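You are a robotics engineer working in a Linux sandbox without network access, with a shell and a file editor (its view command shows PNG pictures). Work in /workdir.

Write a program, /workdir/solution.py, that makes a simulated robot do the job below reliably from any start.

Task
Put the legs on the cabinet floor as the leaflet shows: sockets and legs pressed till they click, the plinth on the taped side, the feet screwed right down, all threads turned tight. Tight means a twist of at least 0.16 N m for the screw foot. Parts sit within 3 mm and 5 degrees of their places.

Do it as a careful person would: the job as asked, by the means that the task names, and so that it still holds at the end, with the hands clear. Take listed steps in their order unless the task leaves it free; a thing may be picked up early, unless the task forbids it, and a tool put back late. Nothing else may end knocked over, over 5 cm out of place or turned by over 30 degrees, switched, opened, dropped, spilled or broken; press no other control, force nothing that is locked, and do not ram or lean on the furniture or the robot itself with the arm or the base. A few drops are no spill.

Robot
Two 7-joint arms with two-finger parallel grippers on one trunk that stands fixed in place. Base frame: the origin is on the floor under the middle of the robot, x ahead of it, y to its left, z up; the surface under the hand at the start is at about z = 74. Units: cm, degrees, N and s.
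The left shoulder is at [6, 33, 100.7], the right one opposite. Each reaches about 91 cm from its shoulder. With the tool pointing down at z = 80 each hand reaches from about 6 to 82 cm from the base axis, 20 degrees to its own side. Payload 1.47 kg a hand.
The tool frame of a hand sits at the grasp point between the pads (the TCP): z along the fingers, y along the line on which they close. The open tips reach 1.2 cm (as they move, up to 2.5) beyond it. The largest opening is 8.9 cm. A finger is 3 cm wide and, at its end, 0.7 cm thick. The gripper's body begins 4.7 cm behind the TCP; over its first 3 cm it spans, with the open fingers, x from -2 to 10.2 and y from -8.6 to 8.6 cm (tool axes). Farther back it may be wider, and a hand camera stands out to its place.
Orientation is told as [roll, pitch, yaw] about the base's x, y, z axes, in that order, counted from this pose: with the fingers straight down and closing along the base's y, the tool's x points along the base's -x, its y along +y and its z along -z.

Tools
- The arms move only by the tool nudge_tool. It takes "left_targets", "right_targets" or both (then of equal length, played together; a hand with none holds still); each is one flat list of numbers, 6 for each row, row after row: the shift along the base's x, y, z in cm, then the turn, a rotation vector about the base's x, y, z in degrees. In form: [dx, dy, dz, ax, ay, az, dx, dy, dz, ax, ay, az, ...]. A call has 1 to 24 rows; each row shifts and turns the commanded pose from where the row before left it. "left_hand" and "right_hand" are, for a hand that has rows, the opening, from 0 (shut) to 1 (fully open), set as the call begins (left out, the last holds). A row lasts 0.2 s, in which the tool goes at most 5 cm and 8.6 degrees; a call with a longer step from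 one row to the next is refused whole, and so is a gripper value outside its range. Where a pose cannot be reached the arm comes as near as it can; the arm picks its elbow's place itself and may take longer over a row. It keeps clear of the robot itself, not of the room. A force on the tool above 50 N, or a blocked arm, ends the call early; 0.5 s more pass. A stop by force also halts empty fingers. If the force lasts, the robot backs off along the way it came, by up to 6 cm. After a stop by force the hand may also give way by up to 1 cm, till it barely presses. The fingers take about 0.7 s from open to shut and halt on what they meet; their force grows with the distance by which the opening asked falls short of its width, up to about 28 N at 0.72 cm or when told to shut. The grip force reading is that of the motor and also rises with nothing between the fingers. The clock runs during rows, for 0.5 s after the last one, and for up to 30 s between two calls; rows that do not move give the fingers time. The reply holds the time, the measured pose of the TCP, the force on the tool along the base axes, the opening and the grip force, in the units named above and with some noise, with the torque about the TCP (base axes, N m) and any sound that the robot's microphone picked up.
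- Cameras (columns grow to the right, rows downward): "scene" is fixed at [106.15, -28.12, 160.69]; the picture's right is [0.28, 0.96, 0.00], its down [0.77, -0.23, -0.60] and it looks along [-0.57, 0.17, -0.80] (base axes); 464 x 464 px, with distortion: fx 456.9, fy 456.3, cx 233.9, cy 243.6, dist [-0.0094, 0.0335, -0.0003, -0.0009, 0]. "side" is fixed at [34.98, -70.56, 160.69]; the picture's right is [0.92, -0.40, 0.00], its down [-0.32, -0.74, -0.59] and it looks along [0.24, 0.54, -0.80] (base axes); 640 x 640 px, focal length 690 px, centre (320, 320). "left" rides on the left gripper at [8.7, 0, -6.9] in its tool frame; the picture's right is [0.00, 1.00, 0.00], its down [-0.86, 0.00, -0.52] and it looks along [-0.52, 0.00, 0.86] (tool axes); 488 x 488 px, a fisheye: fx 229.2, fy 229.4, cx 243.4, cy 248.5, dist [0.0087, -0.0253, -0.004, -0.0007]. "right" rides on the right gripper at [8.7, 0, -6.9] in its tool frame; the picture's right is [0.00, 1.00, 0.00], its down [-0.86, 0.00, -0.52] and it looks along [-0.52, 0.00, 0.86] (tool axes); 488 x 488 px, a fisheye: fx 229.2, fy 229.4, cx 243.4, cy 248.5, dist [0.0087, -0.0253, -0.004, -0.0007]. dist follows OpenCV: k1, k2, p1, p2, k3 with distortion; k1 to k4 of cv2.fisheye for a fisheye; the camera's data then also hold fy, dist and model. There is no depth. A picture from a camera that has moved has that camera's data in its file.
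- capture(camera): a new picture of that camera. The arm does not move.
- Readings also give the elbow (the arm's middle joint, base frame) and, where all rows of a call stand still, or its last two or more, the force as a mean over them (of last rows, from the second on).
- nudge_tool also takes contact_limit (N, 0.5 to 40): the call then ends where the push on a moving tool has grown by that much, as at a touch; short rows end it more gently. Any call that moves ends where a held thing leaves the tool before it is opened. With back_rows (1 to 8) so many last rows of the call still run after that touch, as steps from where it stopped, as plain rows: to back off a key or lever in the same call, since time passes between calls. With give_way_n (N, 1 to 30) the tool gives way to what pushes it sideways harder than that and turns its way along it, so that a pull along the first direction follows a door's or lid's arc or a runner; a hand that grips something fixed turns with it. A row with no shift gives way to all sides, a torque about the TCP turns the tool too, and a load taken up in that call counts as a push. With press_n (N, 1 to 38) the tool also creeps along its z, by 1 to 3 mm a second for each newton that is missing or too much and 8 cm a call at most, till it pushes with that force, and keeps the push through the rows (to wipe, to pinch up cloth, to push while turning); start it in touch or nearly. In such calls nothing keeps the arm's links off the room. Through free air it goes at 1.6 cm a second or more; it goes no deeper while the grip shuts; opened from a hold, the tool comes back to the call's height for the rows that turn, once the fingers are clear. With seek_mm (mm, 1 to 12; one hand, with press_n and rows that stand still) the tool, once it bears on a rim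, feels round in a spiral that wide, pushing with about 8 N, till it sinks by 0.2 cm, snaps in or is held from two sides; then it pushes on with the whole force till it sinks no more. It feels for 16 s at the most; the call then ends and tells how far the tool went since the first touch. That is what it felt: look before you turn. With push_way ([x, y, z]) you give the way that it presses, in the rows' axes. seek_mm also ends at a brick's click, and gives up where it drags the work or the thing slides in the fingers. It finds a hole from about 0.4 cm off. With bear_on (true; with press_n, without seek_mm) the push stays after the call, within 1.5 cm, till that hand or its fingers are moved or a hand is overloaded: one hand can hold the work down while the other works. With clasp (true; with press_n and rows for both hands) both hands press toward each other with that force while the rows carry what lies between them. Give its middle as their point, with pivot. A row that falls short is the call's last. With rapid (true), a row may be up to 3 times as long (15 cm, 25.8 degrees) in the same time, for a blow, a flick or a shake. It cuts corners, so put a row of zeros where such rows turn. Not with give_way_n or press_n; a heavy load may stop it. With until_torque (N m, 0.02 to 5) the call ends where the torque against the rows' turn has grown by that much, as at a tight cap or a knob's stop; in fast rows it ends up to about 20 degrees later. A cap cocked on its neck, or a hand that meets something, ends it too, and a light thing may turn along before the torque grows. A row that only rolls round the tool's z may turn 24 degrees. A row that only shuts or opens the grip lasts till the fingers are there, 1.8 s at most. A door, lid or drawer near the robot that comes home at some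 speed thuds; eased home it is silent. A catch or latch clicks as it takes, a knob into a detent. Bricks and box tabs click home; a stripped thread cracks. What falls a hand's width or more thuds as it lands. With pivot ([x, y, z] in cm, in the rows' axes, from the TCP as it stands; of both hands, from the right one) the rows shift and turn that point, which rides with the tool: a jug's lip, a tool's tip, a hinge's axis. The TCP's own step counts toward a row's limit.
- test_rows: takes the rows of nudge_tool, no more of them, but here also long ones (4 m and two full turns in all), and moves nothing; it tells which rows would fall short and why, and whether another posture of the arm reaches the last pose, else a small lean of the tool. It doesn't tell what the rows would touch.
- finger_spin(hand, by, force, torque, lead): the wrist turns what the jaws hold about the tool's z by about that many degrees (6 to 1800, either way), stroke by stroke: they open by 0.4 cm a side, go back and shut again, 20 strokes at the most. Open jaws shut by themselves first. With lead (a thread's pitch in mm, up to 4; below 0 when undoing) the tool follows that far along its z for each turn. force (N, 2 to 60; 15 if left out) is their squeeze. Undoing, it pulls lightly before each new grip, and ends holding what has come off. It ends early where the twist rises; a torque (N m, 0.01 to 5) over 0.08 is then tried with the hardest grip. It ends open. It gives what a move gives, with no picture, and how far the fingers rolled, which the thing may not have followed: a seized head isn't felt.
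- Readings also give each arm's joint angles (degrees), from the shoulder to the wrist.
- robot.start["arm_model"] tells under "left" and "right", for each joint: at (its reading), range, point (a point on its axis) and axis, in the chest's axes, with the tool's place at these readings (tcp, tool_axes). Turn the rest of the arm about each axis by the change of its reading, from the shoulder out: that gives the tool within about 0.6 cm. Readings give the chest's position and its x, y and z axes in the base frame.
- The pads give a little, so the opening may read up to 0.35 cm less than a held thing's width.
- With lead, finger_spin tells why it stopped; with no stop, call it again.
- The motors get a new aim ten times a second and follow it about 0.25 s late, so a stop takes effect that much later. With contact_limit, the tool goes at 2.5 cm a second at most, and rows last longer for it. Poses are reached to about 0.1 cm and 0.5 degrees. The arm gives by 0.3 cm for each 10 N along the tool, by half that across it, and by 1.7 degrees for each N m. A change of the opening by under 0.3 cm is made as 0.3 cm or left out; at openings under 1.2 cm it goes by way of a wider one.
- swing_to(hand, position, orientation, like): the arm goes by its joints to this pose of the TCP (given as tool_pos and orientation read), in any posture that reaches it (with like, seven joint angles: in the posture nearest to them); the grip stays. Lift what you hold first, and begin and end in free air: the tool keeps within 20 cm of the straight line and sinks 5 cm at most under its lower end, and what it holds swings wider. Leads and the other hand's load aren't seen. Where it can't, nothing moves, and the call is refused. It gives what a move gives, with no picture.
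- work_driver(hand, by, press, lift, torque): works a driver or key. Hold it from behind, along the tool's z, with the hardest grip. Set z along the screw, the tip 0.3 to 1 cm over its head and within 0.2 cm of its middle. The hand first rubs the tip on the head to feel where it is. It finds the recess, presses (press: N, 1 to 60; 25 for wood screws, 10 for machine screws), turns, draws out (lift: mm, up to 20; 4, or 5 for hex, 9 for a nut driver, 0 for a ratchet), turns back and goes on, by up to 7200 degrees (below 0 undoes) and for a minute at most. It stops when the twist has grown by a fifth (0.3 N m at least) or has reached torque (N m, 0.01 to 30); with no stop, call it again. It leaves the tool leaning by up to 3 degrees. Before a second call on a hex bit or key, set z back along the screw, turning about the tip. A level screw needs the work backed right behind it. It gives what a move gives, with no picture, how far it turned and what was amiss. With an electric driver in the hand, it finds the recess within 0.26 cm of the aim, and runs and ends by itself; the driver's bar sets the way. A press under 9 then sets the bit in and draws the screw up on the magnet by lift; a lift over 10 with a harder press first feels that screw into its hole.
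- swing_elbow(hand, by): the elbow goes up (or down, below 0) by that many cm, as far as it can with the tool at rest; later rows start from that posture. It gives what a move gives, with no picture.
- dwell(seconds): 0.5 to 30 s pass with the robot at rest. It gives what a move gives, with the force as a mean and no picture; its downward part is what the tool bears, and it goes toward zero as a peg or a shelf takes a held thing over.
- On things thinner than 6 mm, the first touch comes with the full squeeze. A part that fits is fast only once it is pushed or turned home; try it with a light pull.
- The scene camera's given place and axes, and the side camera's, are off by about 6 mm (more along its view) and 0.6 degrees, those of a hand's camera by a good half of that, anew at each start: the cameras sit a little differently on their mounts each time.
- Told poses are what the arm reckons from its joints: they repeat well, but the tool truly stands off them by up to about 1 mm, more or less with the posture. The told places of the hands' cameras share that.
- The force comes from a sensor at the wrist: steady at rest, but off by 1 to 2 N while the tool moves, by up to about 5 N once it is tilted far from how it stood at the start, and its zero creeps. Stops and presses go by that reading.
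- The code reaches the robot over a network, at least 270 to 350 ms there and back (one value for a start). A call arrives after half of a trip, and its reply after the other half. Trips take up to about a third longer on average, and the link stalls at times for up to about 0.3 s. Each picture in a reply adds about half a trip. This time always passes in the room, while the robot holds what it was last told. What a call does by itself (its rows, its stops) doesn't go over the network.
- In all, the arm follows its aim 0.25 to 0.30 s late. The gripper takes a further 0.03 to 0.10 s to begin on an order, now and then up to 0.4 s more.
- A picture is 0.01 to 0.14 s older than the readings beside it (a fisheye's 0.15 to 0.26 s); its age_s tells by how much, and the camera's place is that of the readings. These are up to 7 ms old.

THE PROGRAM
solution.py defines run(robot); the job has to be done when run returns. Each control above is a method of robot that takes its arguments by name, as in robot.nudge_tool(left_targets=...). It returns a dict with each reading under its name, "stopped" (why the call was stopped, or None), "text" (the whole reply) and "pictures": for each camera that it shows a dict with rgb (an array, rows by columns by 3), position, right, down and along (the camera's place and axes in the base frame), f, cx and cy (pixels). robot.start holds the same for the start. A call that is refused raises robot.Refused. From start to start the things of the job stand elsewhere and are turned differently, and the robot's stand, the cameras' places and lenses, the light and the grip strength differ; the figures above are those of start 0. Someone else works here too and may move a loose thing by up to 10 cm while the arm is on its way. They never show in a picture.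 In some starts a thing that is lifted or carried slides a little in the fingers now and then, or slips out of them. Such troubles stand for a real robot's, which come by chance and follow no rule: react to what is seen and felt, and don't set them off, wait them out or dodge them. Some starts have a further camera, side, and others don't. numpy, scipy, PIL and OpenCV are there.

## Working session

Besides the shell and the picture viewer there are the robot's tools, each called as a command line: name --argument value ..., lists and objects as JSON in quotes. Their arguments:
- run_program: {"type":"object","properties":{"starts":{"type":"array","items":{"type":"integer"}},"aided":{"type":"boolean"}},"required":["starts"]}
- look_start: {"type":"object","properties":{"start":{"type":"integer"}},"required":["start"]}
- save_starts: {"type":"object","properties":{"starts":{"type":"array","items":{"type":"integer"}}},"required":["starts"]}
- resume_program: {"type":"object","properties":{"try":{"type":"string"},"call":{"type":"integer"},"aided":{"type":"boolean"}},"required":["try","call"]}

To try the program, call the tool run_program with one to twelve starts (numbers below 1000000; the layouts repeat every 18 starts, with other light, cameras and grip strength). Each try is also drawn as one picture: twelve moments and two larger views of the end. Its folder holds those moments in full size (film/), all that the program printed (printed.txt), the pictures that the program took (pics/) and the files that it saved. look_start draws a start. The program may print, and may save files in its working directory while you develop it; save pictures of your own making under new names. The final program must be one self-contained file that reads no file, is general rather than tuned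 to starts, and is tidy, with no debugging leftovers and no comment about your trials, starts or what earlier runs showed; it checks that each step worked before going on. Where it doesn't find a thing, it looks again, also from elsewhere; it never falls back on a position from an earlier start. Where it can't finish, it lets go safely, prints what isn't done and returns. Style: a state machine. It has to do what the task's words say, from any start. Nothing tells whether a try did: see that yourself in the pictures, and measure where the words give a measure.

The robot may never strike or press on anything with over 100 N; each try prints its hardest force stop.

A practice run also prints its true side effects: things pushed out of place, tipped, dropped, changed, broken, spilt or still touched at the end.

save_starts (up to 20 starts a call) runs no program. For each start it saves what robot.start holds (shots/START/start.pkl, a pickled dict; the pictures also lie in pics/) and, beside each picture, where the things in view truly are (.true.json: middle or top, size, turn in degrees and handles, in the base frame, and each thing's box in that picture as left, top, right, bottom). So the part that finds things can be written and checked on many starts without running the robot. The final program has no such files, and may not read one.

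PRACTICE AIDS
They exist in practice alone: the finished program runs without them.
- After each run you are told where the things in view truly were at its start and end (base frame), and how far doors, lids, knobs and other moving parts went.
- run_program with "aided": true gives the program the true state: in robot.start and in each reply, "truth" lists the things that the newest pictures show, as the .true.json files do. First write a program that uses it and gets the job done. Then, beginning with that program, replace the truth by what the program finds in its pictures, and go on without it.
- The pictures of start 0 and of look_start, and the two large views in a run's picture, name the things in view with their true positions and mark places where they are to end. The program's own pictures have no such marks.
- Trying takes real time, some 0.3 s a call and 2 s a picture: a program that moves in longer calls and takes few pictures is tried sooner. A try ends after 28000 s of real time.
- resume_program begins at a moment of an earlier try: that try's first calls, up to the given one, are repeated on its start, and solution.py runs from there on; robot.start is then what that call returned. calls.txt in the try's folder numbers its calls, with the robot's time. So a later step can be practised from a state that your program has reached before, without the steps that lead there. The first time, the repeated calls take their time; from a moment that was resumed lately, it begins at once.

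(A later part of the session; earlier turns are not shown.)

```bash
cd /workdir; ls; ls dev dev/src; wc -l dev/src/*.py
```

```text
dev
pics
runs
shots
solution.py
start0
dev:
base0.py
build.sh
cam0.py
e1.py
e2.py
e3.py
e4.py
ed.py
lg.py
log.py
mont.py
off.py
rep.py
sol.py
src
t1.py
t2.py
t3.py
t4.py
t5.py
t6.py
t7.py
truth.py
truth.txt
v
x1.py

dev/src:
10_geometry.py
20_models.py
30_camera.py
40_finding.py
50_arms.py
60_planning.py
70_bench.py
80_job.py
  184 dev/src/10_geometry.py
  161 dev/src/20_models.py
  280 dev/src/30_camera.py
  241 dev/src/40_finding.py
  201 dev/src/50_arms.py
  208 dev/src/60_planning.py
  117 dev/src/70_bench.py
  345 dev/src/80_job.py
 1737 total
```

```bash
cd /workdir; cat dev/src/10_*.py dev/src/20_*.py
```

```text
"""Puts the legs on a cabinet floor: sockets, legs, plinth and screw feet.

Lengths are in cm and angles in radians, except where they go to or come from
the robot.  A pose is a 4 x 4 matrix in the base frame.
"""
import itertools
import math
from dataclasses import dataclass
from functools import cached_property, lru_cache

import cv2
import numpy as np
from scipy import ndimage
from scipy.optimize import linear_sum_assignment
from scipy.spatial.transform import Rotation

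# --------------------------------------------------------------------------
# Geometry
# --------------------------------------------------------------------------

X, Y, Z = np.eye(3)
DEG = math.pi / 180


def pose_of(place=(0, 0, 0), axes=None):
    pose = np.eye(4)
    pose[:3, 3] = place
    if axes is not None:
        pose[:3, :3] = axes
    return pose


def turn(vector):
    return Rotation.from_rotvec(vector).as_matrix()


def turn_between(start, end):
    """The rotation vector, in base axes, that takes one pose's axes to another's."""
    return Rotation.from_matrix(end[:3, :3] @ start[:3, :3].T).as_rotvec()


def flat_pose(x, y, z, yaw):
    return pose_of((x, y, z), turn(Z * yaw))


def yaw_of(pose):
    return math.atan2(pose[1, 0], pose[0, 0])


def wrap(angle, period=2 * math.pi):
    return (angle + period / 2) % period - period / 2


def unit(vector):
    return vector / (np.linalg.norm(vector, axis=-1, keepdims=True) + 1e-12)


def inverse(pose):
    return pose_of(-pose[:3, :3].T @ pose[:3, 3], pose[:3, :3].T)


def carry(pose, points):
    return np.asarray(points, float) @ pose[:3, :3].T + pose[:3, 3]


def shifted(pose, shift):
    return pose_of(pose[:3, 3] + shift, pose[:3, :3])


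def turned(pose, vector, about):
    """The pose turned by a rotation vector about a point."""
    return pose_of(about, turn(vector)) @ pose_of(-np.asarray(about, float)) @ pose


def tilt_of(axis):
    """The shortest rotation vector that takes the vertical to this axis."""
    normal = np.cross(Z, axis)
    if np.linalg.norm(normal) < 1e-9:
        normal = X
    return unit(normal) * math.acos(np.clip(axis[2], -1, 1))


def gap(a, b):
    """The horizontal distance between two poses."""
    return float(np.linalg.norm(a[:2, 3] - b[:2, 3]))


def ring(count):
    angles = (np.arange(count) + 0.5) * 2 * math.pi / count
    return np.stack([np.cos(angles), np.sin(angles), 0 * angles], axis=1)


class Shape:
    """A box, or the upright cylinder inscribed in it, at a pose."""

    def __init__(self, low, high, is_round=False, pose=None):
        self.low, self.high = np.array(low, float), np.array(high, float)
        self.middle, self.half = (self.low + self.high) / 2, (self.high - self.low) / 2
        self.is_round = is_round
        self.pose = np.eye(4) if pose is None else pose
        self.into = inverse(self.pose)
        self.centre, self.radius = carry(self.pose, self.middle), math.hypot(*self.half)

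    def at(self, pose):
        return Shape(self.low, self.high, self.is_round, pose @ self.pose)

    def grown(self, margin):
        return Shape(self.low - margin, self.high + margin, self.is_round, self.pose)

    def distance(self, points):
        """Signed distance of points from the surface."""
        local = np.abs(carry(self.into, points) - self.middle)
        if self.is_round:
            radial = np.hypot(local[..., 0], local[..., 1]) - self.half[0]
            out = np.stack([radial, local[..., 2] - self.half[2]], axis=-1)
        else:
            out = local - self.half
        return np.linalg.norm(np.maximum(out, 0), axis=-1) + np.minimum(out.max(axis=-1), 0)

    def blocks(self, eye, points, reach=1.0):
        """Whether the rays from the eye meet the shape within reach times the way to the points."""
        start = carry(self.into, eye) - self.middle
        way = (points - eye) @ self.into[:3, :3].T
        way = np.where(np.abs(way) < 1e-9, 1e-9, way)
        one, other = (-self.half - start) / way, (self.half - start) / way
        enter = np.minimum(one, other).max(axis=-1)
        leave = np.maximum(one, other).min(axis=-1)
        if self.is_round:
            square = (way[..., :2] ** 2).sum(axis=-1)
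            nearest = -(way[..., :2] @ start[:2]) / square
            spread = nearest ** 2 - (start[:2] @ start[:2] - self.half[0] ** 2) / square
            root = np.sqrt(np.maximum(spread, 0))
            enter, leave = np.maximum(enter, nearest - root), np.minimum(leave, nearest + root)
        return (enter < leave) & (leave > 0) & (enter < reach)


def cylinder(radius, bottom, top, x=0.0, y=0.0):
    return Shape((x - radius, y - radius, bottom), (x + radius, y + radius, top), True)


def blocked(shapes, eye, points, reach=1.0):
    """Whether the rays from the eye meet any of the shapes within reach times the way to the points."""
    hidden = np.zeros(points.shape[:-1], bool)
    for shape in shapes:
        hidden |= shape.blocks(eye, points, reach)
    return hidden


def near_sight(shapes, eye, target, radius):
    """Those of the shapes that may hide something within the radius of the target."""
    way = target - eye
    centres = np.array([shape.centre for shape in shapes]).reshape(-1, 3) - eye
    misses = np.linalg.norm(centres - np.clip(centres @ way / (way @ way), 0, 1)[:, None] * way, axis=1)
    return [shape for shape, miss in zip(shapes, misses) if miss < shape.radius + radius]


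def skin(shapes, step):
    """Points on the surfaces of the shapes, about a step apart."""
    found = []
    for shape in shapes:
        lines = [np.linspace(-half, half, max(2, math.ceil(2 * half / step) + 1)) for half in shape.half]
        grid = np.stack(np.meshgrid(*lines, indexing="ij"), axis=-1).reshape(-1, 3)
        grid = grid[(np.abs(grid) > shape.half - 1e-6).any(axis=1)]
        if shape.is_round:
            squeeze = np.abs(grid[:, :2]).max(axis=1) / (np.hypot(grid[:, 0], grid[:, 1]) + 1e-9)
            grid[:, :2] *= squeeze[:, None]
        found.append(carry(shape.pose, grid + shape.middle))
    return np.concatenate(found)


def clearance(shapes, points, enough=3.0):
    """The least distance to the shapes, up to enough, over the last axis of points."""
    listed = points.reshape(-1, 3)
    least = np.full(len(listed), enough)
    for shape in shapes:
        spread = np.abs(shape.pose[:3, :3]) @ shape.half + enough
        near = np.flatnonzero(listed[:, 2] < shape.centre[2] + spread[2])
        near = near[(np.abs(listed[near] - shape.centre) < spread).all(axis=1)]
        least[near] = np.minimum(least[near], shape.distance(listed[near]))
    return least.reshape(points.shape[:-1]).min(axis=-1)


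def carry_all(poses, points):
    return np.einsum("nij,kj->nki", poses[:, :3, :3], points) + poses[:, None, :3, 3]
# --------------------------------------------------------------------------
# What the things and the gripper look like
# --------------------------------------------------------------------------

TABLE_TOP = 74.0
PANEL_TOP = TABLE_TOP + 1.8
BOARD_TOP = TABLE_TOP + 2.4


@dataclass(eq=False)
class Edge:
    """Points of a border.  The look is a colour channel and 1 if that is higher outside, else -1."""
    points: np.ndarray
    along: np.ndarray
    outward: np.ndarray
    look: tuple

    def facing(self, eye):
        """The part of an edge drawn on a face whose face is turned toward the eye."""
        return self.only((np.cross(self.outward, self.along) * unit(eye - self.points)).sum(axis=1) > 0.45)

    def only(self, keep):
        return Edge(self.points[keep], self.along[keep], self.outward[keep], self.look)


DARK, DIM, GREY = ("glow", 1), ("light", 1), ("warmth", 1)
PALE, HOLE, ORANGE = ("pale", -1), ("pale", 1), ("orange", -1)


def circle_edge(middle, radius, look, count=16):
    return Edge(ring(count) * radius + middle, np.cross(Z, ring(count)), ring(count), look)


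def groove_edges(radius, height, look, count=20):
    rim = ring(count)
    return [Edge(rim * radius + Z * (height + 0.08 * side), np.cross(Z, rim) * -side, np.tile(Z * side, (count, 1)), look)
            for side in (1, -1)]


def rectangle_edge(middle, length, width, look, step=1.5):
    rows = []
    for out, half, span in ((X, length / 2, width), (Y, width / 2, length), (-X, length / 2, width), (-Y, width / 2, length)):
        along, count = np.cross(Z, out), max(2, round(span / step))
        rows += [(middle + out * half + along * span * ((index + 0.5) / count - 0.5), along, out)
                 for index in range(count)]
    return Edge(*map(np.array, zip(*rows)), look)


@dataclass(eq=False)
class Kind:
    """A sort of thing: its solids, the look of their outlines and the edges on its upper faces."""
    name: str
    shapes: list
    looks: list
    edges: list


@dataclass(eq=False)
class Thing:
    kind: Kind
    pose: np.ndarray

    @property
    def shapes(self):
        return [shape.at(self.pose) for shape in self.kind.shapes]

    @property
    def middle(self):
        return carry(self.pose, self.kind.shapes[0].centre)


def shapes_of(things):
    return [shape for thing in things for shape in thing.shapes]


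# The panel's frame lies on its top, with the tape toward -y.  The first two sites are the taped ones.
SITES = [(-9.5, -7.5), (9.5, -7.5), (-9.5, 8.5), (9.5, 8.5)]
PEG_SPACING = 1.6
TAPE_MIDDLE, TAPE_SIZE = (0.0, -11.2), (12.3, 3.3)
HOLES = [(x + side * PEG_SPACING, y) for x, y in SITES for side in (1, -1)]
PANEL = Kind(
    "panel", [Shape((-14, -13.5, -1.8), (14, 13.5, 0))], [],
    [rectangle_edge((0, 0, 0), 28, 27, PALE)] + [circle_edge((x, y, 0), 0.52, HOLE, 10) for x, y in HOLES])

# The round parts stand on their origin, with z up as they are fitted.
SOCKET_HEIGHT, LEG_HEIGHT, FOOT_HEIGHT = 2.8, 7.8, 3.2
LEG_RADIUS, GROOVE_HEIGHT = 1.45, 2.75
THREAD_PITCH, THREAD_LENGTH = 0.2, 1.2
SOCKET = Kind(
    "socket",
    [cylinder(1.96, 0, SOCKET_HEIGHT - 0.18), cylinder(2.88, 0, 0.35), cylinder(1.82, 0, SOCKET_HEIGHT),
     cylinder(0.48, -1.1, 0, PEG_SPACING), cylinder(0.48, -1.1, 0, -PEG_SPACING)], [DARK] * 5, [])
LEG = Kind(
    "leg", [cylinder(1.43, 0.22, LEG_HEIGHT - 0.22), cylinder(1.25, 0, LEG_HEIGHT)],
    [GREY] * 2, [circle_edge((0, 0, LEG_HEIGHT), 0.9, DIM)] + groove_edges(1.43, GROOVE_HEIGHT, DIM))
FOOT = Kind(
    "foot", [cylinder(2.36, 2.0, FOOT_HEIGHT - 0.18), cylinder(0.8, 0, 2.0), cylinder(2.2, 2.0, FOOT_HEIGHT)],
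    [DARK] * 3, [])

# The plinth stands on its origin, with x along it and the rings toward +y.
PLINTH_HEIGHT, RING_OFFSET, RING_BOTTOM, RING_TOP = 6.8, 4.45, 4.0, 5.0
PLINTH = Kind(
    "plinth",
    [Shape((-14, -0.8, 0), (14, 0.8, PLINTH_HEIGHT))]
    + [cylinder(1.92, RING_BOTTOM, RING_TOP, x, RING_OFFSET) for x, _ in SITES[:2]]
    + [Shape((x - 0.8, 0.8, RING_BOTTOM), (x + 0.8, RING_OFFSET - 1.7, RING_TOP)) for x, _ in SITES[:2]],
    [PALE, ORANGE, ORANGE], [])

# Where each kind of part belongs on the panel.
SEAT_HEIGHTS = {SOCKET: 0.0, LEG: 0.4, FOOT: 6.55}
SEATS = {kind: [pose_of((x, y, height)) for x, y in SITES] for kind, height in SEAT_HEIGHTS.items()}
SEATS[PLINTH] = [pose_of((0, SITES[0][1] - RING_OFFSET, 0))]

# A board's frame lies on its top, with x along the rows of slots in which the parts come.
BOARD = Kind("board", [Shape((-15, -10.5, -2.4), (15, 10.5, 0))], [], [])
SLOT_DEPTHS = {SOCKET: 0.0, LEG: 1.0, FOOT: 1.7, PLINTH: 0.0}
SLOT_ROW = (-11.1, -3.7, 3.7, 11.1)
BOARD_SLOTS = ([(SOCKET, x, 4.8) for x in SLOT_ROW] + [(LEG, x, -6.0) for x in SLOT_ROW],
               [(FOOT, x, 6.2) for x in SLOT_ROW] + [(PLINTH, 0, -6.45)])

# The leaflet's frame lies at the middle of its lower edge, with x pointing behind it.
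LEAFLET_LENGTH, LEAFLET_SLOPE = 29.7, 63 * DEG
LEAFLET = Kind(
    "leaflet",
    [Shape((0, -21, -0.4), (LEAFLET_LENGTH, 21, 0), pose=pose_of(axes=turn(-Y * LEAFLET_SLOPE))),
     Shape((0, -21, 0), (19.3, 21, 0.4))], [PALE, PALE], [])

TABLE = Shape((0, -200, 0), (200, 200, TABLE_TOP))

DOWNWARD = np.diag([-1.0, 1.0, -1.0])
WIDEST = 8.88
CAMERA = pose_of((8.7, 0, -6.9), np.array([[0, 1, 0], [-0.856, 0, -0.517], [-0.517, 0, 0.856]]).T)


def tip_length(width):
    """How far the fingertips reach beyond the TCP."""
    return float(np.interp(width, (0, 1.5, 3.0, 4.0, 5.3, 7.1, 8.9), (2.42, 2.48, 2.48, 2.4, 2.2, 1.83, 1.22)))


def finger_shapes(width):
    tip, inner = tip_length(width), width / 2
    bands = ((inner, inner + 0.75, tip - 1.6, tip), (inner, inner + 1.3, tip - 4.0, tip - 1.6),
             (inner * 0.6, inner + 2.6, tip - 5.4, tip - 3.4), (0, inner + 4.2, -7.7, tip - 5.4))
    return [Shape((-1.5, min(side * near, side * far), back), (1.5, max(side * near, side * far), front))
            for near, far, back, front in bands for side in (1, -1)]


PALM = [Shape((-2.0, -5.6, -7.7), (2.0, 5.6, -4.7)), Shape((-3.0, -6.4, -11), (3.0, 6.4, -7.7))]
WRIST = [Shape((-3.9, -6.4, -15), (3.9, 6.4, -11)), cylinder(5.2, -30, -15),
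         Shape((-8.5, -2.5, -19), (-3.5, 2.5, -12)), Shape((3.9, -1, -15), (9, 1, -10)),
         Shape((-1.9, -1.9, -3.6), (1.9, 1.9, 0), pose=CAMERA)]


@lru_cache(maxsize=None)
def finger_points(width):
    return skin(finger_shapes(width)[:4], 0.8)


@lru_cache(maxsize=None)
def body_points(width):
    return np.concatenate([skin(finger_shapes(width)[4:] + PALM, 1.9), skin(WRIST, 2.8)])
```

```bash
cd /workdir; cat dev/src/30_*.py dev/src/40_*.py
```

```text
# --------------------------------------------------------------------------
# Pictures, and fitting a thing's edges to them
# --------------------------------------------------------------------------

WOOD = np.array([1.22, 1.0, 0.77])
CHANNELS = {"light": (0.33, 0.34, 0.33), "warm": (1, 0, -1), "glow": (1.32, 0, -0.79),
            "pale": (-1.2, 0, 1.9), "orange": (1.6, -1.95, 0)}


def ramp(values, low, high):
    return np.clip((values - low) / (high - low), 0, 1)


def flat_grid(xs, ys, z):
    xs, ys = np.meshgrid(xs, ys, indexing="ij")
    return np.stack([xs, ys, np.full_like(xs, z)], axis=-1)


class Camera:
    """What has been learnt about a hand's camera: its true place on its mount and its colour cast."""

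    def __init__(self):
        self.mount = np.eye(4)
        self.gains = None


class View:
    """A hand camera's picture, with its colours scaled so that the table reads as WOOD."""

    def __init__(self, picture, camera, screens):
        self.picture, self.camera = picture, camera
        self.told = pose_of(picture["position"], np.array([picture[name] for name in ("right", "down", "along")]).T)
        self.focus = np.array([picture["f"], picture.get("fy", picture["f"])])
        self.centre = np.array([picture["cx"], picture["cy"]])
        self.rgb = cv2.GaussianBlur(picture["rgb"].astype(np.float32), (0, 0), 0.7)
        self.is_open = self.shows_none_of([shape.grown(0.15) for shape in screens])
        self.balance()
        self.channels = {name: self.rgb @ np.float32(mix) for name, mix in CHANNELS.items()}
        self.warmth = self.channels["warmth"] = self.channels["warm"] / (self.channels["light"] + 0.1)

    @property
    def pose(self):
        return self.told @ self.camera.mount

    @property
    def eye(self):
        return self.pose[:3, 3]

    def spread(self, angle):
        """How far from the picture's centre a ray at this angle lands, in focal lengths."""
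        bends = self.picture.get("dist", (0, 0))
        if self.picture.get("model") == "fisheye":
            return angle * np.polyval(np.r_[bends[::-1], 1], angle ** 2)
        slope = np.tan(angle)
        return slope * (1 + bends[0] * slope ** 2 + bends[1] * slope ** 4)

    def project(self, points):
        local = carry(inverse(self.pose), points)
        radius = np.hypot(local[..., 0], local[..., 1]) + 1e-9
        spread = self.spread(np.minimum(np.arctan2(radius, local[..., 2]), 1.3))
        return self.centre + self.focus * local[..., :2] * (spread / radius)[..., None]

    def shows_none_of(self, shapes):
        """A mask of the pixels within the lens's circle whose rays miss all these shapes."""
        height, width = self.rgb.shape[:2]
        slopes = (flat_grid(np.arange(1.0, width, 3), np.arange(1.0, height, 3), 0)[..., :2] - self.centre) / self.focus
        spread = np.linalg.norm(slopes, axis=-1, keepdims=True)
        angles = np.linspace(0, 1.3, 131)
        angle = np.interp(spread, self.spread(angles), angles)
        rays = carry(self.pose, np.concatenate([unit(slopes) * np.sin(angle), np.cos(angle)], axis=-1))
        mask = (spread[..., 0] * self.focus[0] < 0.48 * width) & ~blocked(shapes, self.eye, rays, np.inf)
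        mask = np.kron(mask.T, np.ones((3, 3), bool))
        mask = np.pad(mask, (0, 3))[:height, :width]
        mask[[0, -1]] = mask[:, [0, -1]] = False
        return mask

    def balance(self):
        camera = self.camera
        pixels = self.project(flat_grid(np.arange(42.0, 90), np.arange(-60.0, 45), TABLE_TOP))
        colours = self.pick(self.rgb, pixels[self.pick(self.is_open, pixels)]) + 1
        if camera.gains is None:
            warmth = np.log(colours[:, 0] / colours[:, 2])
            camera.gains = WOOD / np.median(colours[warmth > np.percentile(warmth, 45)], axis=0)
        colours = colours * camera.gains
        is_wood = np.abs(np.log(colours[:, 0] / colours[:, 2] * WOOD[2] / WOOD[0])) < 0.12
        if is_wood.sum() > 100:
            camera.gains = camera.gains / np.median(colours[is_wood, 1])
        self.rgb *= np.float32(camera.gains)

    @staticmethod
    def pick(image, pixels):
        columns, rows = np.moveaxis(pixels.round().astype(int), -1, 0)
        return image[rows.clip(0, image.shape[0] - 1), columns.clip(0, image.shape[1] - 1)]

    def read(self, name, pixels):
        return ndimage.map_coordinates(self.channels[name], [pixels[..., 1], pixels[..., 0]], order=1, mode="nearest")

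    def steps(self, look, lines):
        """The steps of colour along lines that cross an edge outward.

        Grey plastic is a little bluer than the white panel, and may be lighter or darker than it.
        """
        values = self.read(look[0], lines) * look[1]
        steps = values[:, 4:] - values[:, :-4]
        if look is GREY:
            light = np.log(self.read("light", lines) + 0.2)
            on_wood = values[:, len(values[0]) // 2:].max(axis=1, keepdims=True) > 0.22
            return np.where(on_wood, steps, 1.5 * steps + 0.3 * np.abs(light[:, 4:] - light[:, :-4]))
        return steps

    def sees(self, points, shapes=()):
        return self.pick(self.is_open, self.project(points)) & ~blocked(shapes, self.eye, points, 0.99)

    def greyness(self, panel):
        """How much each pixel looks like the grey and black plastic of the small parts."""
        light = self.channels["light"]
        on_panel = self.is_open & ~self.shows_none_of([panel.shapes[0].grown(0.3)])
        white = np.median(light[on_panel]) if on_panel.sum() > 200 else 1.5
        is_dim = np.where(on_panel, ramp(light / white + 1.5 * np.minimum(self.warmth, 0), 0.75, 0.6),
                          ramp(light, 2.0, 1.6))
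        return ramp(self.warmth, 0.26, 0.14) * ramp(self.warmth, -0.5, -0.35) * is_dim

    @cached_property
    def whiteness(self):
        """From 1 on white or taped faces to -1 on wood; 0 where it is too dark to tell."""
        return (2 * ramp(self.warmth, 0.28, 0.14) - 1) * ramp(self.channels["light"], 0.3, 0.6)


def mean_over(views, images, points, masks=None, doubt=0.2):
    """The mean of the views' images at the points, drawn toward zero where few views show them."""
    total, count = np.zeros(points.shape[:-1]), np.full(points.shape[:-1], doubt)
    for view, image, mask in zip(views, images, masks or [view.is_open for view in views]):
        pixels = view.project(points)
        weight = view.pick(mask, pixels) * (25 / np.maximum(np.linalg.norm(points - view.eye, axis=-1), 25)) ** 2
        total += weight * view.pick(image, pixels)
        count += weight
    return total / count


def creases(shape, eye):
    """Points and directions of the lines on a shape that may form its outline."""
    half = shape.half
    if shape.is_round:
        count = int(np.clip(10 * half[0], 8, 24))
        rim = ring(count)
        points, along = [rim * half[0] + Z * half[2] * side for side in (1, -1)], [np.cross(Z, rim)] * 2
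        start = carry(shape.into, eye) - shape.middle
        away, steps = math.hypot(start[0], start[1]), round(half[2] * 3)
        for side in (1, -1) if away > half[0] and steps else ():
            angle = math.atan2(start[1], start[0]) + side * math.acos(half[0] / away)
            heights = ((np.arange(steps) + 0.5) / steps * 2 - 1) * half[2]
            points.append(turn(Z * angle) @ X * half[0] + heights[:, None] * Z)
            along.append(np.tile(Z, (steps, 1)))
    else:
        points, along = [], []
        for axis, way in enumerate((X, Y, Z)):
            steps = max(1, round(half[axis] * 1.3))
            line = ((np.arange(steps) + 0.5) / steps * 2 - 1)[:, None] * way * half
            for corner in ((0, 1, 1), (0, 1, -1), (0, -1, 1), (0, -1, -1)):
                points.append(line + np.roll(corner, axis) * half)
                along.append(np.tile(way, (steps, 1)))
    return carry(shape.pose, np.concatenate(points) + shape.middle), np.concatenate(along) @ shape.pose[:3, :3].T


def edges_in_view(thing, view, others):
    """The parts of a thing's outline and of the edges on it that the view should show."""
    kind, eye = thing.kind, carry(inverse(thing.pose), view.eye)
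    others = near_sight(others, view.eye, thing.middle, kind.shapes[0].radius + 2)
    edges = [edge.facing(eye) for edge in kind.edges]
    for shape, look in zip(kind.shapes, kind.looks):
        points, along = creases(shape, eye)
        outward = unit(np.cross(along, points - eye))
        outward *= np.sign(((points - shape.centre) * outward).sum(axis=1))[:, None]
        edges.append(Edge(points, along, outward, look).only(
            ~blocked(kind.shapes, eye, points + 0.04 * outward, np.inf)))
    shown = [edge.only(view.sees(carry(thing.pose, edge.points + 0.2 * edge.outward), others)) for edge in edges]
    return [edge for edge in shown if len(edge.points)]


class Match:
    """Where one view shows steps of colour near a thing's edges."""

    def __init__(self, thing, view, edges, reach):
        self.thing, self.view = thing, view
        self.points, along, outward = (
            np.concatenate([getattr(edge, name) for edge in edges]) for name in ("points", "along", "outward"))
        pixels = self.pixels()
        self.normals = unit(view.project(carry(thing.pose, self.points + 0.05 * along)) - pixels)[:, ::-1] * (1, -1)
        beside = view.project(carry(thing.pose, self.points + 0.05 * outward)) - pixels
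        self.normals *= np.sign((beside * self.normals).sum(axis=1))[:, None]
        self.scale = view.focus[0] / np.linalg.norm(carry(thing.pose, self.points) - view.eye, axis=1)
        spans = np.clip(reach * self.scale, 2.0, 30)[:, None]
        offsets = np.arange(-math.ceil(spans.max()) - 1.5, math.ceil(spans.max()) + 1.6, 0.5)
        lines = pixels[:, None] + offsets[:, None] * self.normals[:, None]
        cuts = np.cumsum([len(edge.points) for edge in edges])[:-1]
        steps = np.concatenate([view.steps(edge.look, part) for edge, part in zip(edges, np.split(lines, cuts))])
        before, step, after, offsets = steps[:, :-2], steps[:, 1:-1], steps[:, 2:], offsets[3:-3]
        usable = (step >= before) & (step > after) & (np.abs(offsets) <= spans) & view.pick(view.is_open, lines[:, 3:-3])
        best = (np.arange(len(pixels)), np.argmax(usable * step * (1 - 0.6 * (offsets / spans) ** 2), axis=1))
        shift = (before - after)[best] / np.minimum((before + after - 2 * step)[best], -1e-6)
        self.found = pixels + (offsets[best[1]] + np.clip(shift, -1, 1) / 4)[:, None] * self.normals
        self.weights = usable[best] * ramp(step[best], 0.03, 0.12)

    def pixels(self):
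        return self.view.project(carry(self.thing.pose, self.points))

    def misses(self):
        return ((self.pixels() - self.found) * self.normals).sum(axis=1)


def matches_of(things, views, others, reach):
    matches = []
    for thing, view in itertools.product(things, views):
        edges = edges_in_view(thing, view, list(others) + shapes_of(t for t in things if t is not thing))
        if edges:
            matches.append(Match(thing, view, edges, reach))
    return matches


def agreement(things, views, others=()):
    """The share of the things' edges that the views show where they should be."""
    matches = matches_of(things, views, others, 0.2)
    hits = sum((match.weights * ramp(np.abs(match.misses()) - 0.05 * match.scale, 1.6, 0.6)).sum() for match in matches)
    return hits / max(sum(len(match.points) for match in matches), 16)


def adjust(apply, slack, things, views, others, reach):
    """Finds the values for apply, of about the size of slack, that lay the things' edges on the views' edges."""
    values, free = np.zeros(len(slack)), np.flatnonzero(slack)
    for stage in (reach, reach * 0.6, reach * 0.35, min(reach * 0.2, 0.2), 0.12):
        matches = matches_of(things, views, others, stage)
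        if not matches:
            break

        def misses(trial):
            apply(trial)
            return np.concatenate([match.misses() for match in matches])

        weights = np.concatenate([match.weights for match in matches])
        widths = np.maximum(np.concatenate([match.scale for match in matches]) * stage * 0.4, 0.7)
        now = misses(values)
        slopes = np.stack([(misses(values + slack * (np.arange(len(slack)) == index) * 0.01) - now) / 0.01
                           for index in free], axis=1)
        known, change = values[free] / slack[free], np.zeros(len(free))
        for _ in range(5):
            trust = weights / (1 + ((now + slopes @ change) / widths) ** 2) / (2 * widths) ** 2
            change = -np.linalg.solve(slopes.T @ (slopes * trust[:, None]) + np.eye(len(free)),
                                      slopes.T @ (trust * now) + known)
        values[free] += change * slack[free]
        apply(values)


def moved(pose, values, about, axes=np.eye(3)):
    return shifted(turned(pose, axes @ values[3:6], about), axes @ values[:3])


def fit(things, views, others, slack, reach=1.0, axes=np.eye(3)):
    """Moves the things as one onto their edges in the views, along and about the axes.  Gives the agreement."""
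    starts, middle = [thing.pose for thing in things], things[0].middle

    def apply(values):
        motion = moved(np.eye(4), values, middle, axes)
        for thing, start in zip(things, starts):
            thing.pose = motion @ start

    adjust(apply, np.array(slack, float), things, views, others, reach)
    return agreement(things, views, others)


def calibrate(cameras, panel, views, others):
    """Finds how the cameras truly sit on their mounts, from views of the panel from all round."""
    start, middle = panel.pose, panel.middle

    def apply(values):
        panel.pose = moved(start, values, middle)
        for camera, own in zip(cameras, values[6:].reshape(-1, 6)):
            camera.mount = pose_of(own[:3], turn(own[3:]))

    slack = np.array([2, 2, 0.02, 0, 0, 0.1] + ([0.4] * 3 + [0.5 * DEG] * 3) * len(cameras))
    adjust(apply, slack, [panel], views, others, 1.2)
# --------------------------------------------------------------------------
# Finding the things
# --------------------------------------------------------------------------

CELL = 0.5
AREA_X, AREA_Y = np.arange(26, 112, CELL), np.arange(-80, 70, CELL)
ON_SURFACE = (1.5, 1.5, 0, 0, 0, 0.2)


def peaks(scores, floor, spacing):
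    """The indices of a map's local maxima, best first."""
    found = np.argwhere((scores == ndimage.maximum_filter(scores, round(2 * spacing / CELL) + 1)) & (scores > floor))
    kept = []
    for index in sorted(map(tuple, found), key=lambda index: -scores[index]):
        if all(math.dist(index, other) * CELL > spacing for other in kept):
            kept.append(index)
    return kept


def find_panel(views, others=()):
    """The panel: a white rectangle with wood round it, turned as its blue tape tells."""
    white = mean_over(views, [view.whiteness for view in views], flat_grid(AREA_X, AREA_Y, PANEL_TOP))
    offsets = flat_grid(*[np.arange(-23, 23.1, CELL)] * 2, 0)
    yaws, scores = np.arange(0, 90, 4) * DEG, []
    for yaw in yaws:
        outside = np.abs(offsets @ turn(Z * yaw)).max(axis=-1) - 13.75
        inner, outer = np.abs(outside + 1.5) < 1.25, np.abs(outside - 1.5) < 1.25
        kernel = inner / inner.sum() - outer / outer.sum() + 0.5 * (outside < 0) / (outside < 0).sum()
        scores.append(cv2.filter2D(white, -1, kernel, borderType=cv2.BORDER_CONSTANT))
    tape = flat_grid(np.linspace(-0.45, 0.45, 15) * TAPE_SIZE[0], np.linspace(-0.4, 0.4, 7) * TAPE_SIZE[1], 0)
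    blues = [ramp(view.warmth, -0.3, -0.5) for view in views]
    best, best_score = None, 0.45
    for i, j in peaks(np.max(scores, axis=0), 0.9, 6)[:3]:
        yaw = yaws[np.argmax([score[i, j] for score in scores])]
        poses = [flat_pose(AREA_X[i], AREA_Y[j], PANEL_TOP, yaw + quarter * 90 * DEG) for quarter in range(4)]
        blue = [mean_over(views, blues, carry(pose, tape + (*TAPE_MIDDLE, 0))).mean() for pose in poses]
        panel = Thing(PANEL, poses[np.argmax(blue)])
        score = fit([panel], views, others, ON_SURFACE, 1.2)
        if max(blue) > 0.06 and score > best_score:
            best, best_score = panel, score
    return best


def masks_of(views, shapes):
    return [view.is_open & view.shows_none_of([shape.grown(0.3) for shape in shapes]) for view in views]


def find_leaflet(views, panel):
    """The leaflet: a pale sheet whose lower edge ends on both sides, with wood before it."""
    white = mean_over(views, [view.whiteness for view in views], flat_grid(AREA_X, AREA_Y, TABLE_TOP),
                      masks_of(views, panel.shapes))
    offsets = flat_grid(*[np.arange(-27, 27.1, CELL)] * 2, 0)
    yaws, scores = np.arange(-60, 61, 3) * DEG, []
    for yaw in yaws:
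        behind, aside = np.moveaxis(offsets @ turn(Z * yaw), -1, 0)[:2]
        sheet, before = [(np.abs(behind - middle) < 1.5) & (np.abs(aside) < 20) for middle in (2, -2)]
        ends = (np.abs(behind - 1) < 1) & (np.abs(np.abs(aside) - 24) < 2)
        kernel = sheet / sheet.sum() - 0.5 * before / before.sum() - 0.5 * ends / ends.sum()
        scores.append(cv2.filter2D(white, -1, kernel, borderType=cv2.BORDER_CONSTANT))
    found = []
    for i, j in peaks(np.max(scores, axis=0), 0.9, 8)[:3]:
        yaw = yaws[np.argmax([score[i, j] for score in scores])]
        leaflet = Thing(LEAFLET, flat_pose(AREA_X[i], AREA_Y[j], TABLE_TOP, yaw))
        found.append((fit([leaflet], views, panel.shapes, ON_SURFACE, 2.0), leaflet))
    return best_of(found, 0.2)


def best_of(found, floor):
    score, thing = max(found, key=lambda entry: entry[0], default=(0, None))
    return thing if score > floor else None


def find_plinth(views, others):
    """The standing plinth, by its two orange rings."""
    oranges = [ramp(view.warmth, 0.65, 0.85) for view in views]
    orange = mean_over(views, oranges, flat_grid(AREA_X, AREA_Y, BOARD_TOP + RING_BOTTOM))
    radius = np.linalg.norm(flat_grid(*[np.arange(-3, 3.1, CELL)] * 2, 0), axis=-1)
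    kernel = (np.abs(radius - 1.75) < 0.4) * 1.0
    scores = cv2.filter2D(orange, -1, kernel / kernel.sum())
    rings = [np.array((AREA_X[i], AREA_Y[j])) for i, j in peaks(scores, 0.1, 5)[:4]]
    found = []
    for one, other in itertools.permutations(rings, 2):
        if abs(math.dist(one, other) - math.dist(*SITES[:2])) < 2.5:
            between = flat_pose(*(one + other) / 2, BOARD_TOP, math.atan2(*(other - one)[::-1]))
            plinth = Thing(PLINTH, between @ pose_of(-Y * RING_OFFSET))
            found.append((fit([plinth], views, others, (1.5, 1.5, 0.7, 0, 0, 0.2), 1.5), plinth))
    return best_of(found, 0.45)


@dataclass(eq=False)
class Rest:
    """A way for a part to rest on a level surface at the origin, with the yaws that look different."""
    kind: Kind
    pose: np.ndarray
    yaws: np.ndarray
    in_slot: bool = False

    @cached_property
    def probes(self):
        """For each yaw, points within the part and points in the air round it."""
        shapes = Thing(self.kind, self.pose).shapes
        inner = skin([shape.grown(-min(0.35, shape.half.min())) for shape in shapes[:2]], 1.1)
        outer = skin([shape.grown(1.1) for shape in shapes[:2]], 1.4)
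        outer = outer[(clearance(shapes, outer[:, None]) > 0.9) & (outer[:, 2] > 0.4)]
        turns = np.array([flat_pose(0, 0, 0, yaw) for yaw in self.yaws])
        return carry_all(turns, inner[inner[:, 2] > 0]), carry_all(turns, outer)


def resting(kind, tilt, turns=1, roll=0):
    part = Thing(kind, pose_of(axes=turn(Y * tilt * DEG) @ turn(Z * roll * DEG)))
    lowest = skin(part.shapes, 0.3)[:, 2].min()
    return Rest(kind, shifted(part.pose, -np.r_[part.middle[:2], lowest]), np.arange(turns) * 15 * DEG)


STOP_RESTS = {SOCKET: [resting(SOCKET, 24, 24, 90)], LEG: [resting(LEG, 0), resting(LEG, 90, 12)],
              FOOT: [resting(FOOT, 50, 24)]}
RESTS = ([Rest(kind, pose_of(-Z * SLOT_DEPTHS[kind]), np.zeros(1), True) for kind in STOP_RESTS]
         + [resting(SOCKET, 110, 24), resting(SOCKET, 180), resting(FOOT, 0), resting(FOOT, 180)]
         + sum(STOP_RESTS.values(), []))


def nearest_views(views, point, count):
    seeing = [view for view in views if view.sees(point[None])[0]]
    return sorted(seeing, key=lambda view: math.dist(view.eye, point))[:count]


def guesses_at(spot, grey_at, floors, kinds):
    """Parts at rest near a spot, rated by how well they fill the space that is grey in all views."""
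    across, heights = np.arange(-7.5, 7.6, CELL), np.arange(TABLE_TOP, TABLE_TOP + 12.5, CELL)
    cells = np.stack([flat_grid(spot[0] + across, spot[1] + across, z) for z in heights], axis=2)
    solid = grey_at(cells) ** 3
    shifts = flat_grid(*[np.arange(-2, 2.1, CELL)] * 2, 0).reshape(-1, 3)

    def filled(points, floor):
        index = ((points[:, None] + shifts[:, None] + (*spot, floor) - cells[0, 0, 0]) / CELL).round().astype(int)
        return solid[tuple(np.moveaxis(index.clip(0, np.array(solid.shape) - 1), -1, 0))].mean(axis=-1)

    guesses = []
    for rest, floor in itertools.product(RESTS, floors):
        if rest.kind in kinds and (floor == BOARD_TOP or not rest.in_slot):
            scores = filled(rest.probes[0], floor) - filled(rest.probes[1], floor) + 0.1 * rest.in_slot
            yaw, shift = np.unravel_index(np.argmax(scores), scores.shape)
            pose = flat_pose(*(shifts[shift] + (*spot, floor)), rest.yaws[yaw]) @ rest.pose
            guesses.append((scores.max(), Thing(rest.kind, pose), floor))
    return sorted(guesses, key=lambda guess: -guess[0])


def groove_darkness(leg, views, others):
    """How much darker the leg is where its groove should be than beside that."""
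    darker = []
    for view in views:
        rim = ring(24) * LEG_RADIUS
        facing = (rim * unit(carry(inverse(leg.pose), view.eye) - Z * GROOVE_HEIGHT)).sum(axis=1) > 0.5 * LEG_RADIUS
        bands = carry(leg.pose, rim[facing] + (GROOVE_HEIGHT + np.arange(-0.8, 0.81, 0.1))[:, None, None] * Z)
        shown = view.sees(bands[8], others)
        if shown.sum() > 2:
            light = view.read("light", view.project(bands[:, shown])).mean(axis=1)
            darker.append(1 - light[5:12].min() / np.median(light))
    return np.mean(darker) if darker else 0.0


def settle_ends(leg, views, others):
    """Turns a lying leg's pose end for end if the groove is at the other end."""
    other = Thing(LEG, turned(leg.pose, leg.pose[:3, 1] * math.pi, leg.middle))
    if groove_darkness(other, views, others) > groove_darkness(leg, views, others):
        leg.pose = other.pose


def fit_resting(part, views, others, reach):
    is_tilted = abs(part.pose[2, 2]) < 0.99
    return fit([part], views, others, (1.5, 1.5, 0, 0, 0, 0.3 * is_tilted), reach)


def fit_in_hand(part, tool, view, others):
    """Fits a held part to the view; between the pads it can only slide and swivel."""
    slid = Thing(part.kind, part.pose)
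    score = fit([part], [view], others, (0.1, 0, 0.1, 0, 0.005, 0), 0.3, tool[:3, :3])
    if fit([slid], [view], others, (0.5, 0, 0.5, 0, 0.15, 0), 1.0, tool[:3, :3]) > score + 0.15:
        part.pose = slid.pose


def find_parts(views, panel, known, kinds):
    """The loose sockets, legs and feet that the views show, apart from the known things."""
    masks = masks_of(views, shapes_of(thing for thing in known if thing.kind not in (PANEL, BOARD)))
    greys = [view.greyness(panel) for view in views]

    def grey_at(points):
        return mean_over(views, greys, points, masks, 0.05)

    layers = [flat_grid(AREA_X, AREA_Y, TABLE_TOP + height) for height in (1.4, 3.2, 5.0)]
    grey = np.max([ndimage.gaussian_filter(grey_at(layer), 1.5) for layer in layers], axis=0)
    wood = mean_over(views, [ramp(view.whiteness, 0, -0.5) for view in views], layers[0], masks)
    off_panel = panel.shapes[0].distance(flat_grid(AREA_X, AREA_Y, PANEL_TOP))
    on_table = (ndimage.uniform_filter(wood, 25) > 0.3) | (off_panel < 1)
    parts = []
    for i, j in peaks(ndimage.gaussian_filter(grey, 1) * on_table, 0.55, 2.0)[:40]:
        if clearance(shapes_of(parts), np.array([layer[i, j] for layer in layers])) < 1:
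            continue
        floors = [PANEL_TOP] * int(off_panel[i, j] < 1) + [TABLE_TOP, BOARD_TOP] * int(off_panel[i, j] > 0.01)
        guesses = guesses_at((AREA_X[i], AREA_Y[j]), grey_at, floors, kinds)
        near, found = nearest_views(views, layers[1][i, j], 6), []
        for kind in kinds:
            for filling, part, floor in [guess for guess in guesses if guess[1].kind is kind][:3]:
                if filling > max(0.35, guesses[0][0] - 0.25):
                    ground = Shape((0, -200, 0), (200, 200, floor))
                    found.append((fit_resting(part, near, shapes_of(known + parts) + [ground], 0.7) + filling, part))
        part = best_of(found, 0.95)
        if part and clearance(shapes_of(parts), part.middle[None]) > 0.8:
            parts.append(part)
    for part in parts:
        if part.kind is LEG and abs(part.pose[2, 2]) < 0.5:
            settle_ends(part, nearest_views(views, part.middle, 6), shapes_of(t for t in known + parts if t is not part))
    return parts


def is_in_slot(part):
    return part.pose[2, 2] > 0.99 and abs(part.pose[2, 3] + SLOT_DEPTHS[part.kind] - BOARD_TOP) < 0.3


def find_board(slots, parts, before):
    """The board's pose that puts most of these parts into slots and, of such, lies nearest to its pose before."""
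    pairs = [(np.array((x, y, 0.0)), np.r_[part.pose[:2, 3], BOARD_TOP])
             for kind, x, y in slots for part in parts if part.kind is kind and is_in_slot(part)]
    if not pairs:
        return before
    own, seen = map(np.array, zip(*pairs))

    def laid(chosen):
        spokes, rays = own[chosen] - own[chosen].mean(axis=0), seen[chosen] - seen[chosen].mean(axis=0)
        yaw = math.atan2(np.cross(spokes, rays)[:, 2].sum(), (spokes * rays).sum())
        axes = before.pose[:3, :3] if before and len(spokes) == 1 else turn(Z * yaw)
        return pose_of(seen[chosen].mean(axis=0) - axes @ own[chosen].mean(axis=0), axes)

    found = []
    for chosen in itertools.combinations_with_replacement(range(len(pairs)), 2):
        fitting = np.linalg.norm(carry(laid(sorted(set(chosen))), own) - seen, axis=1) < 0.7
        if fitting[list(chosen)].all():
            pose = laid(fitting)
            shift = gap(pose, before.pose) + 10 * np.linalg.norm(turn_between(pose, before.pose)) if before else 0
            found.append((fitting.sum() - shift / 100, Thing(BOARD, pose)))
    return best_of(found, 0.5)
```

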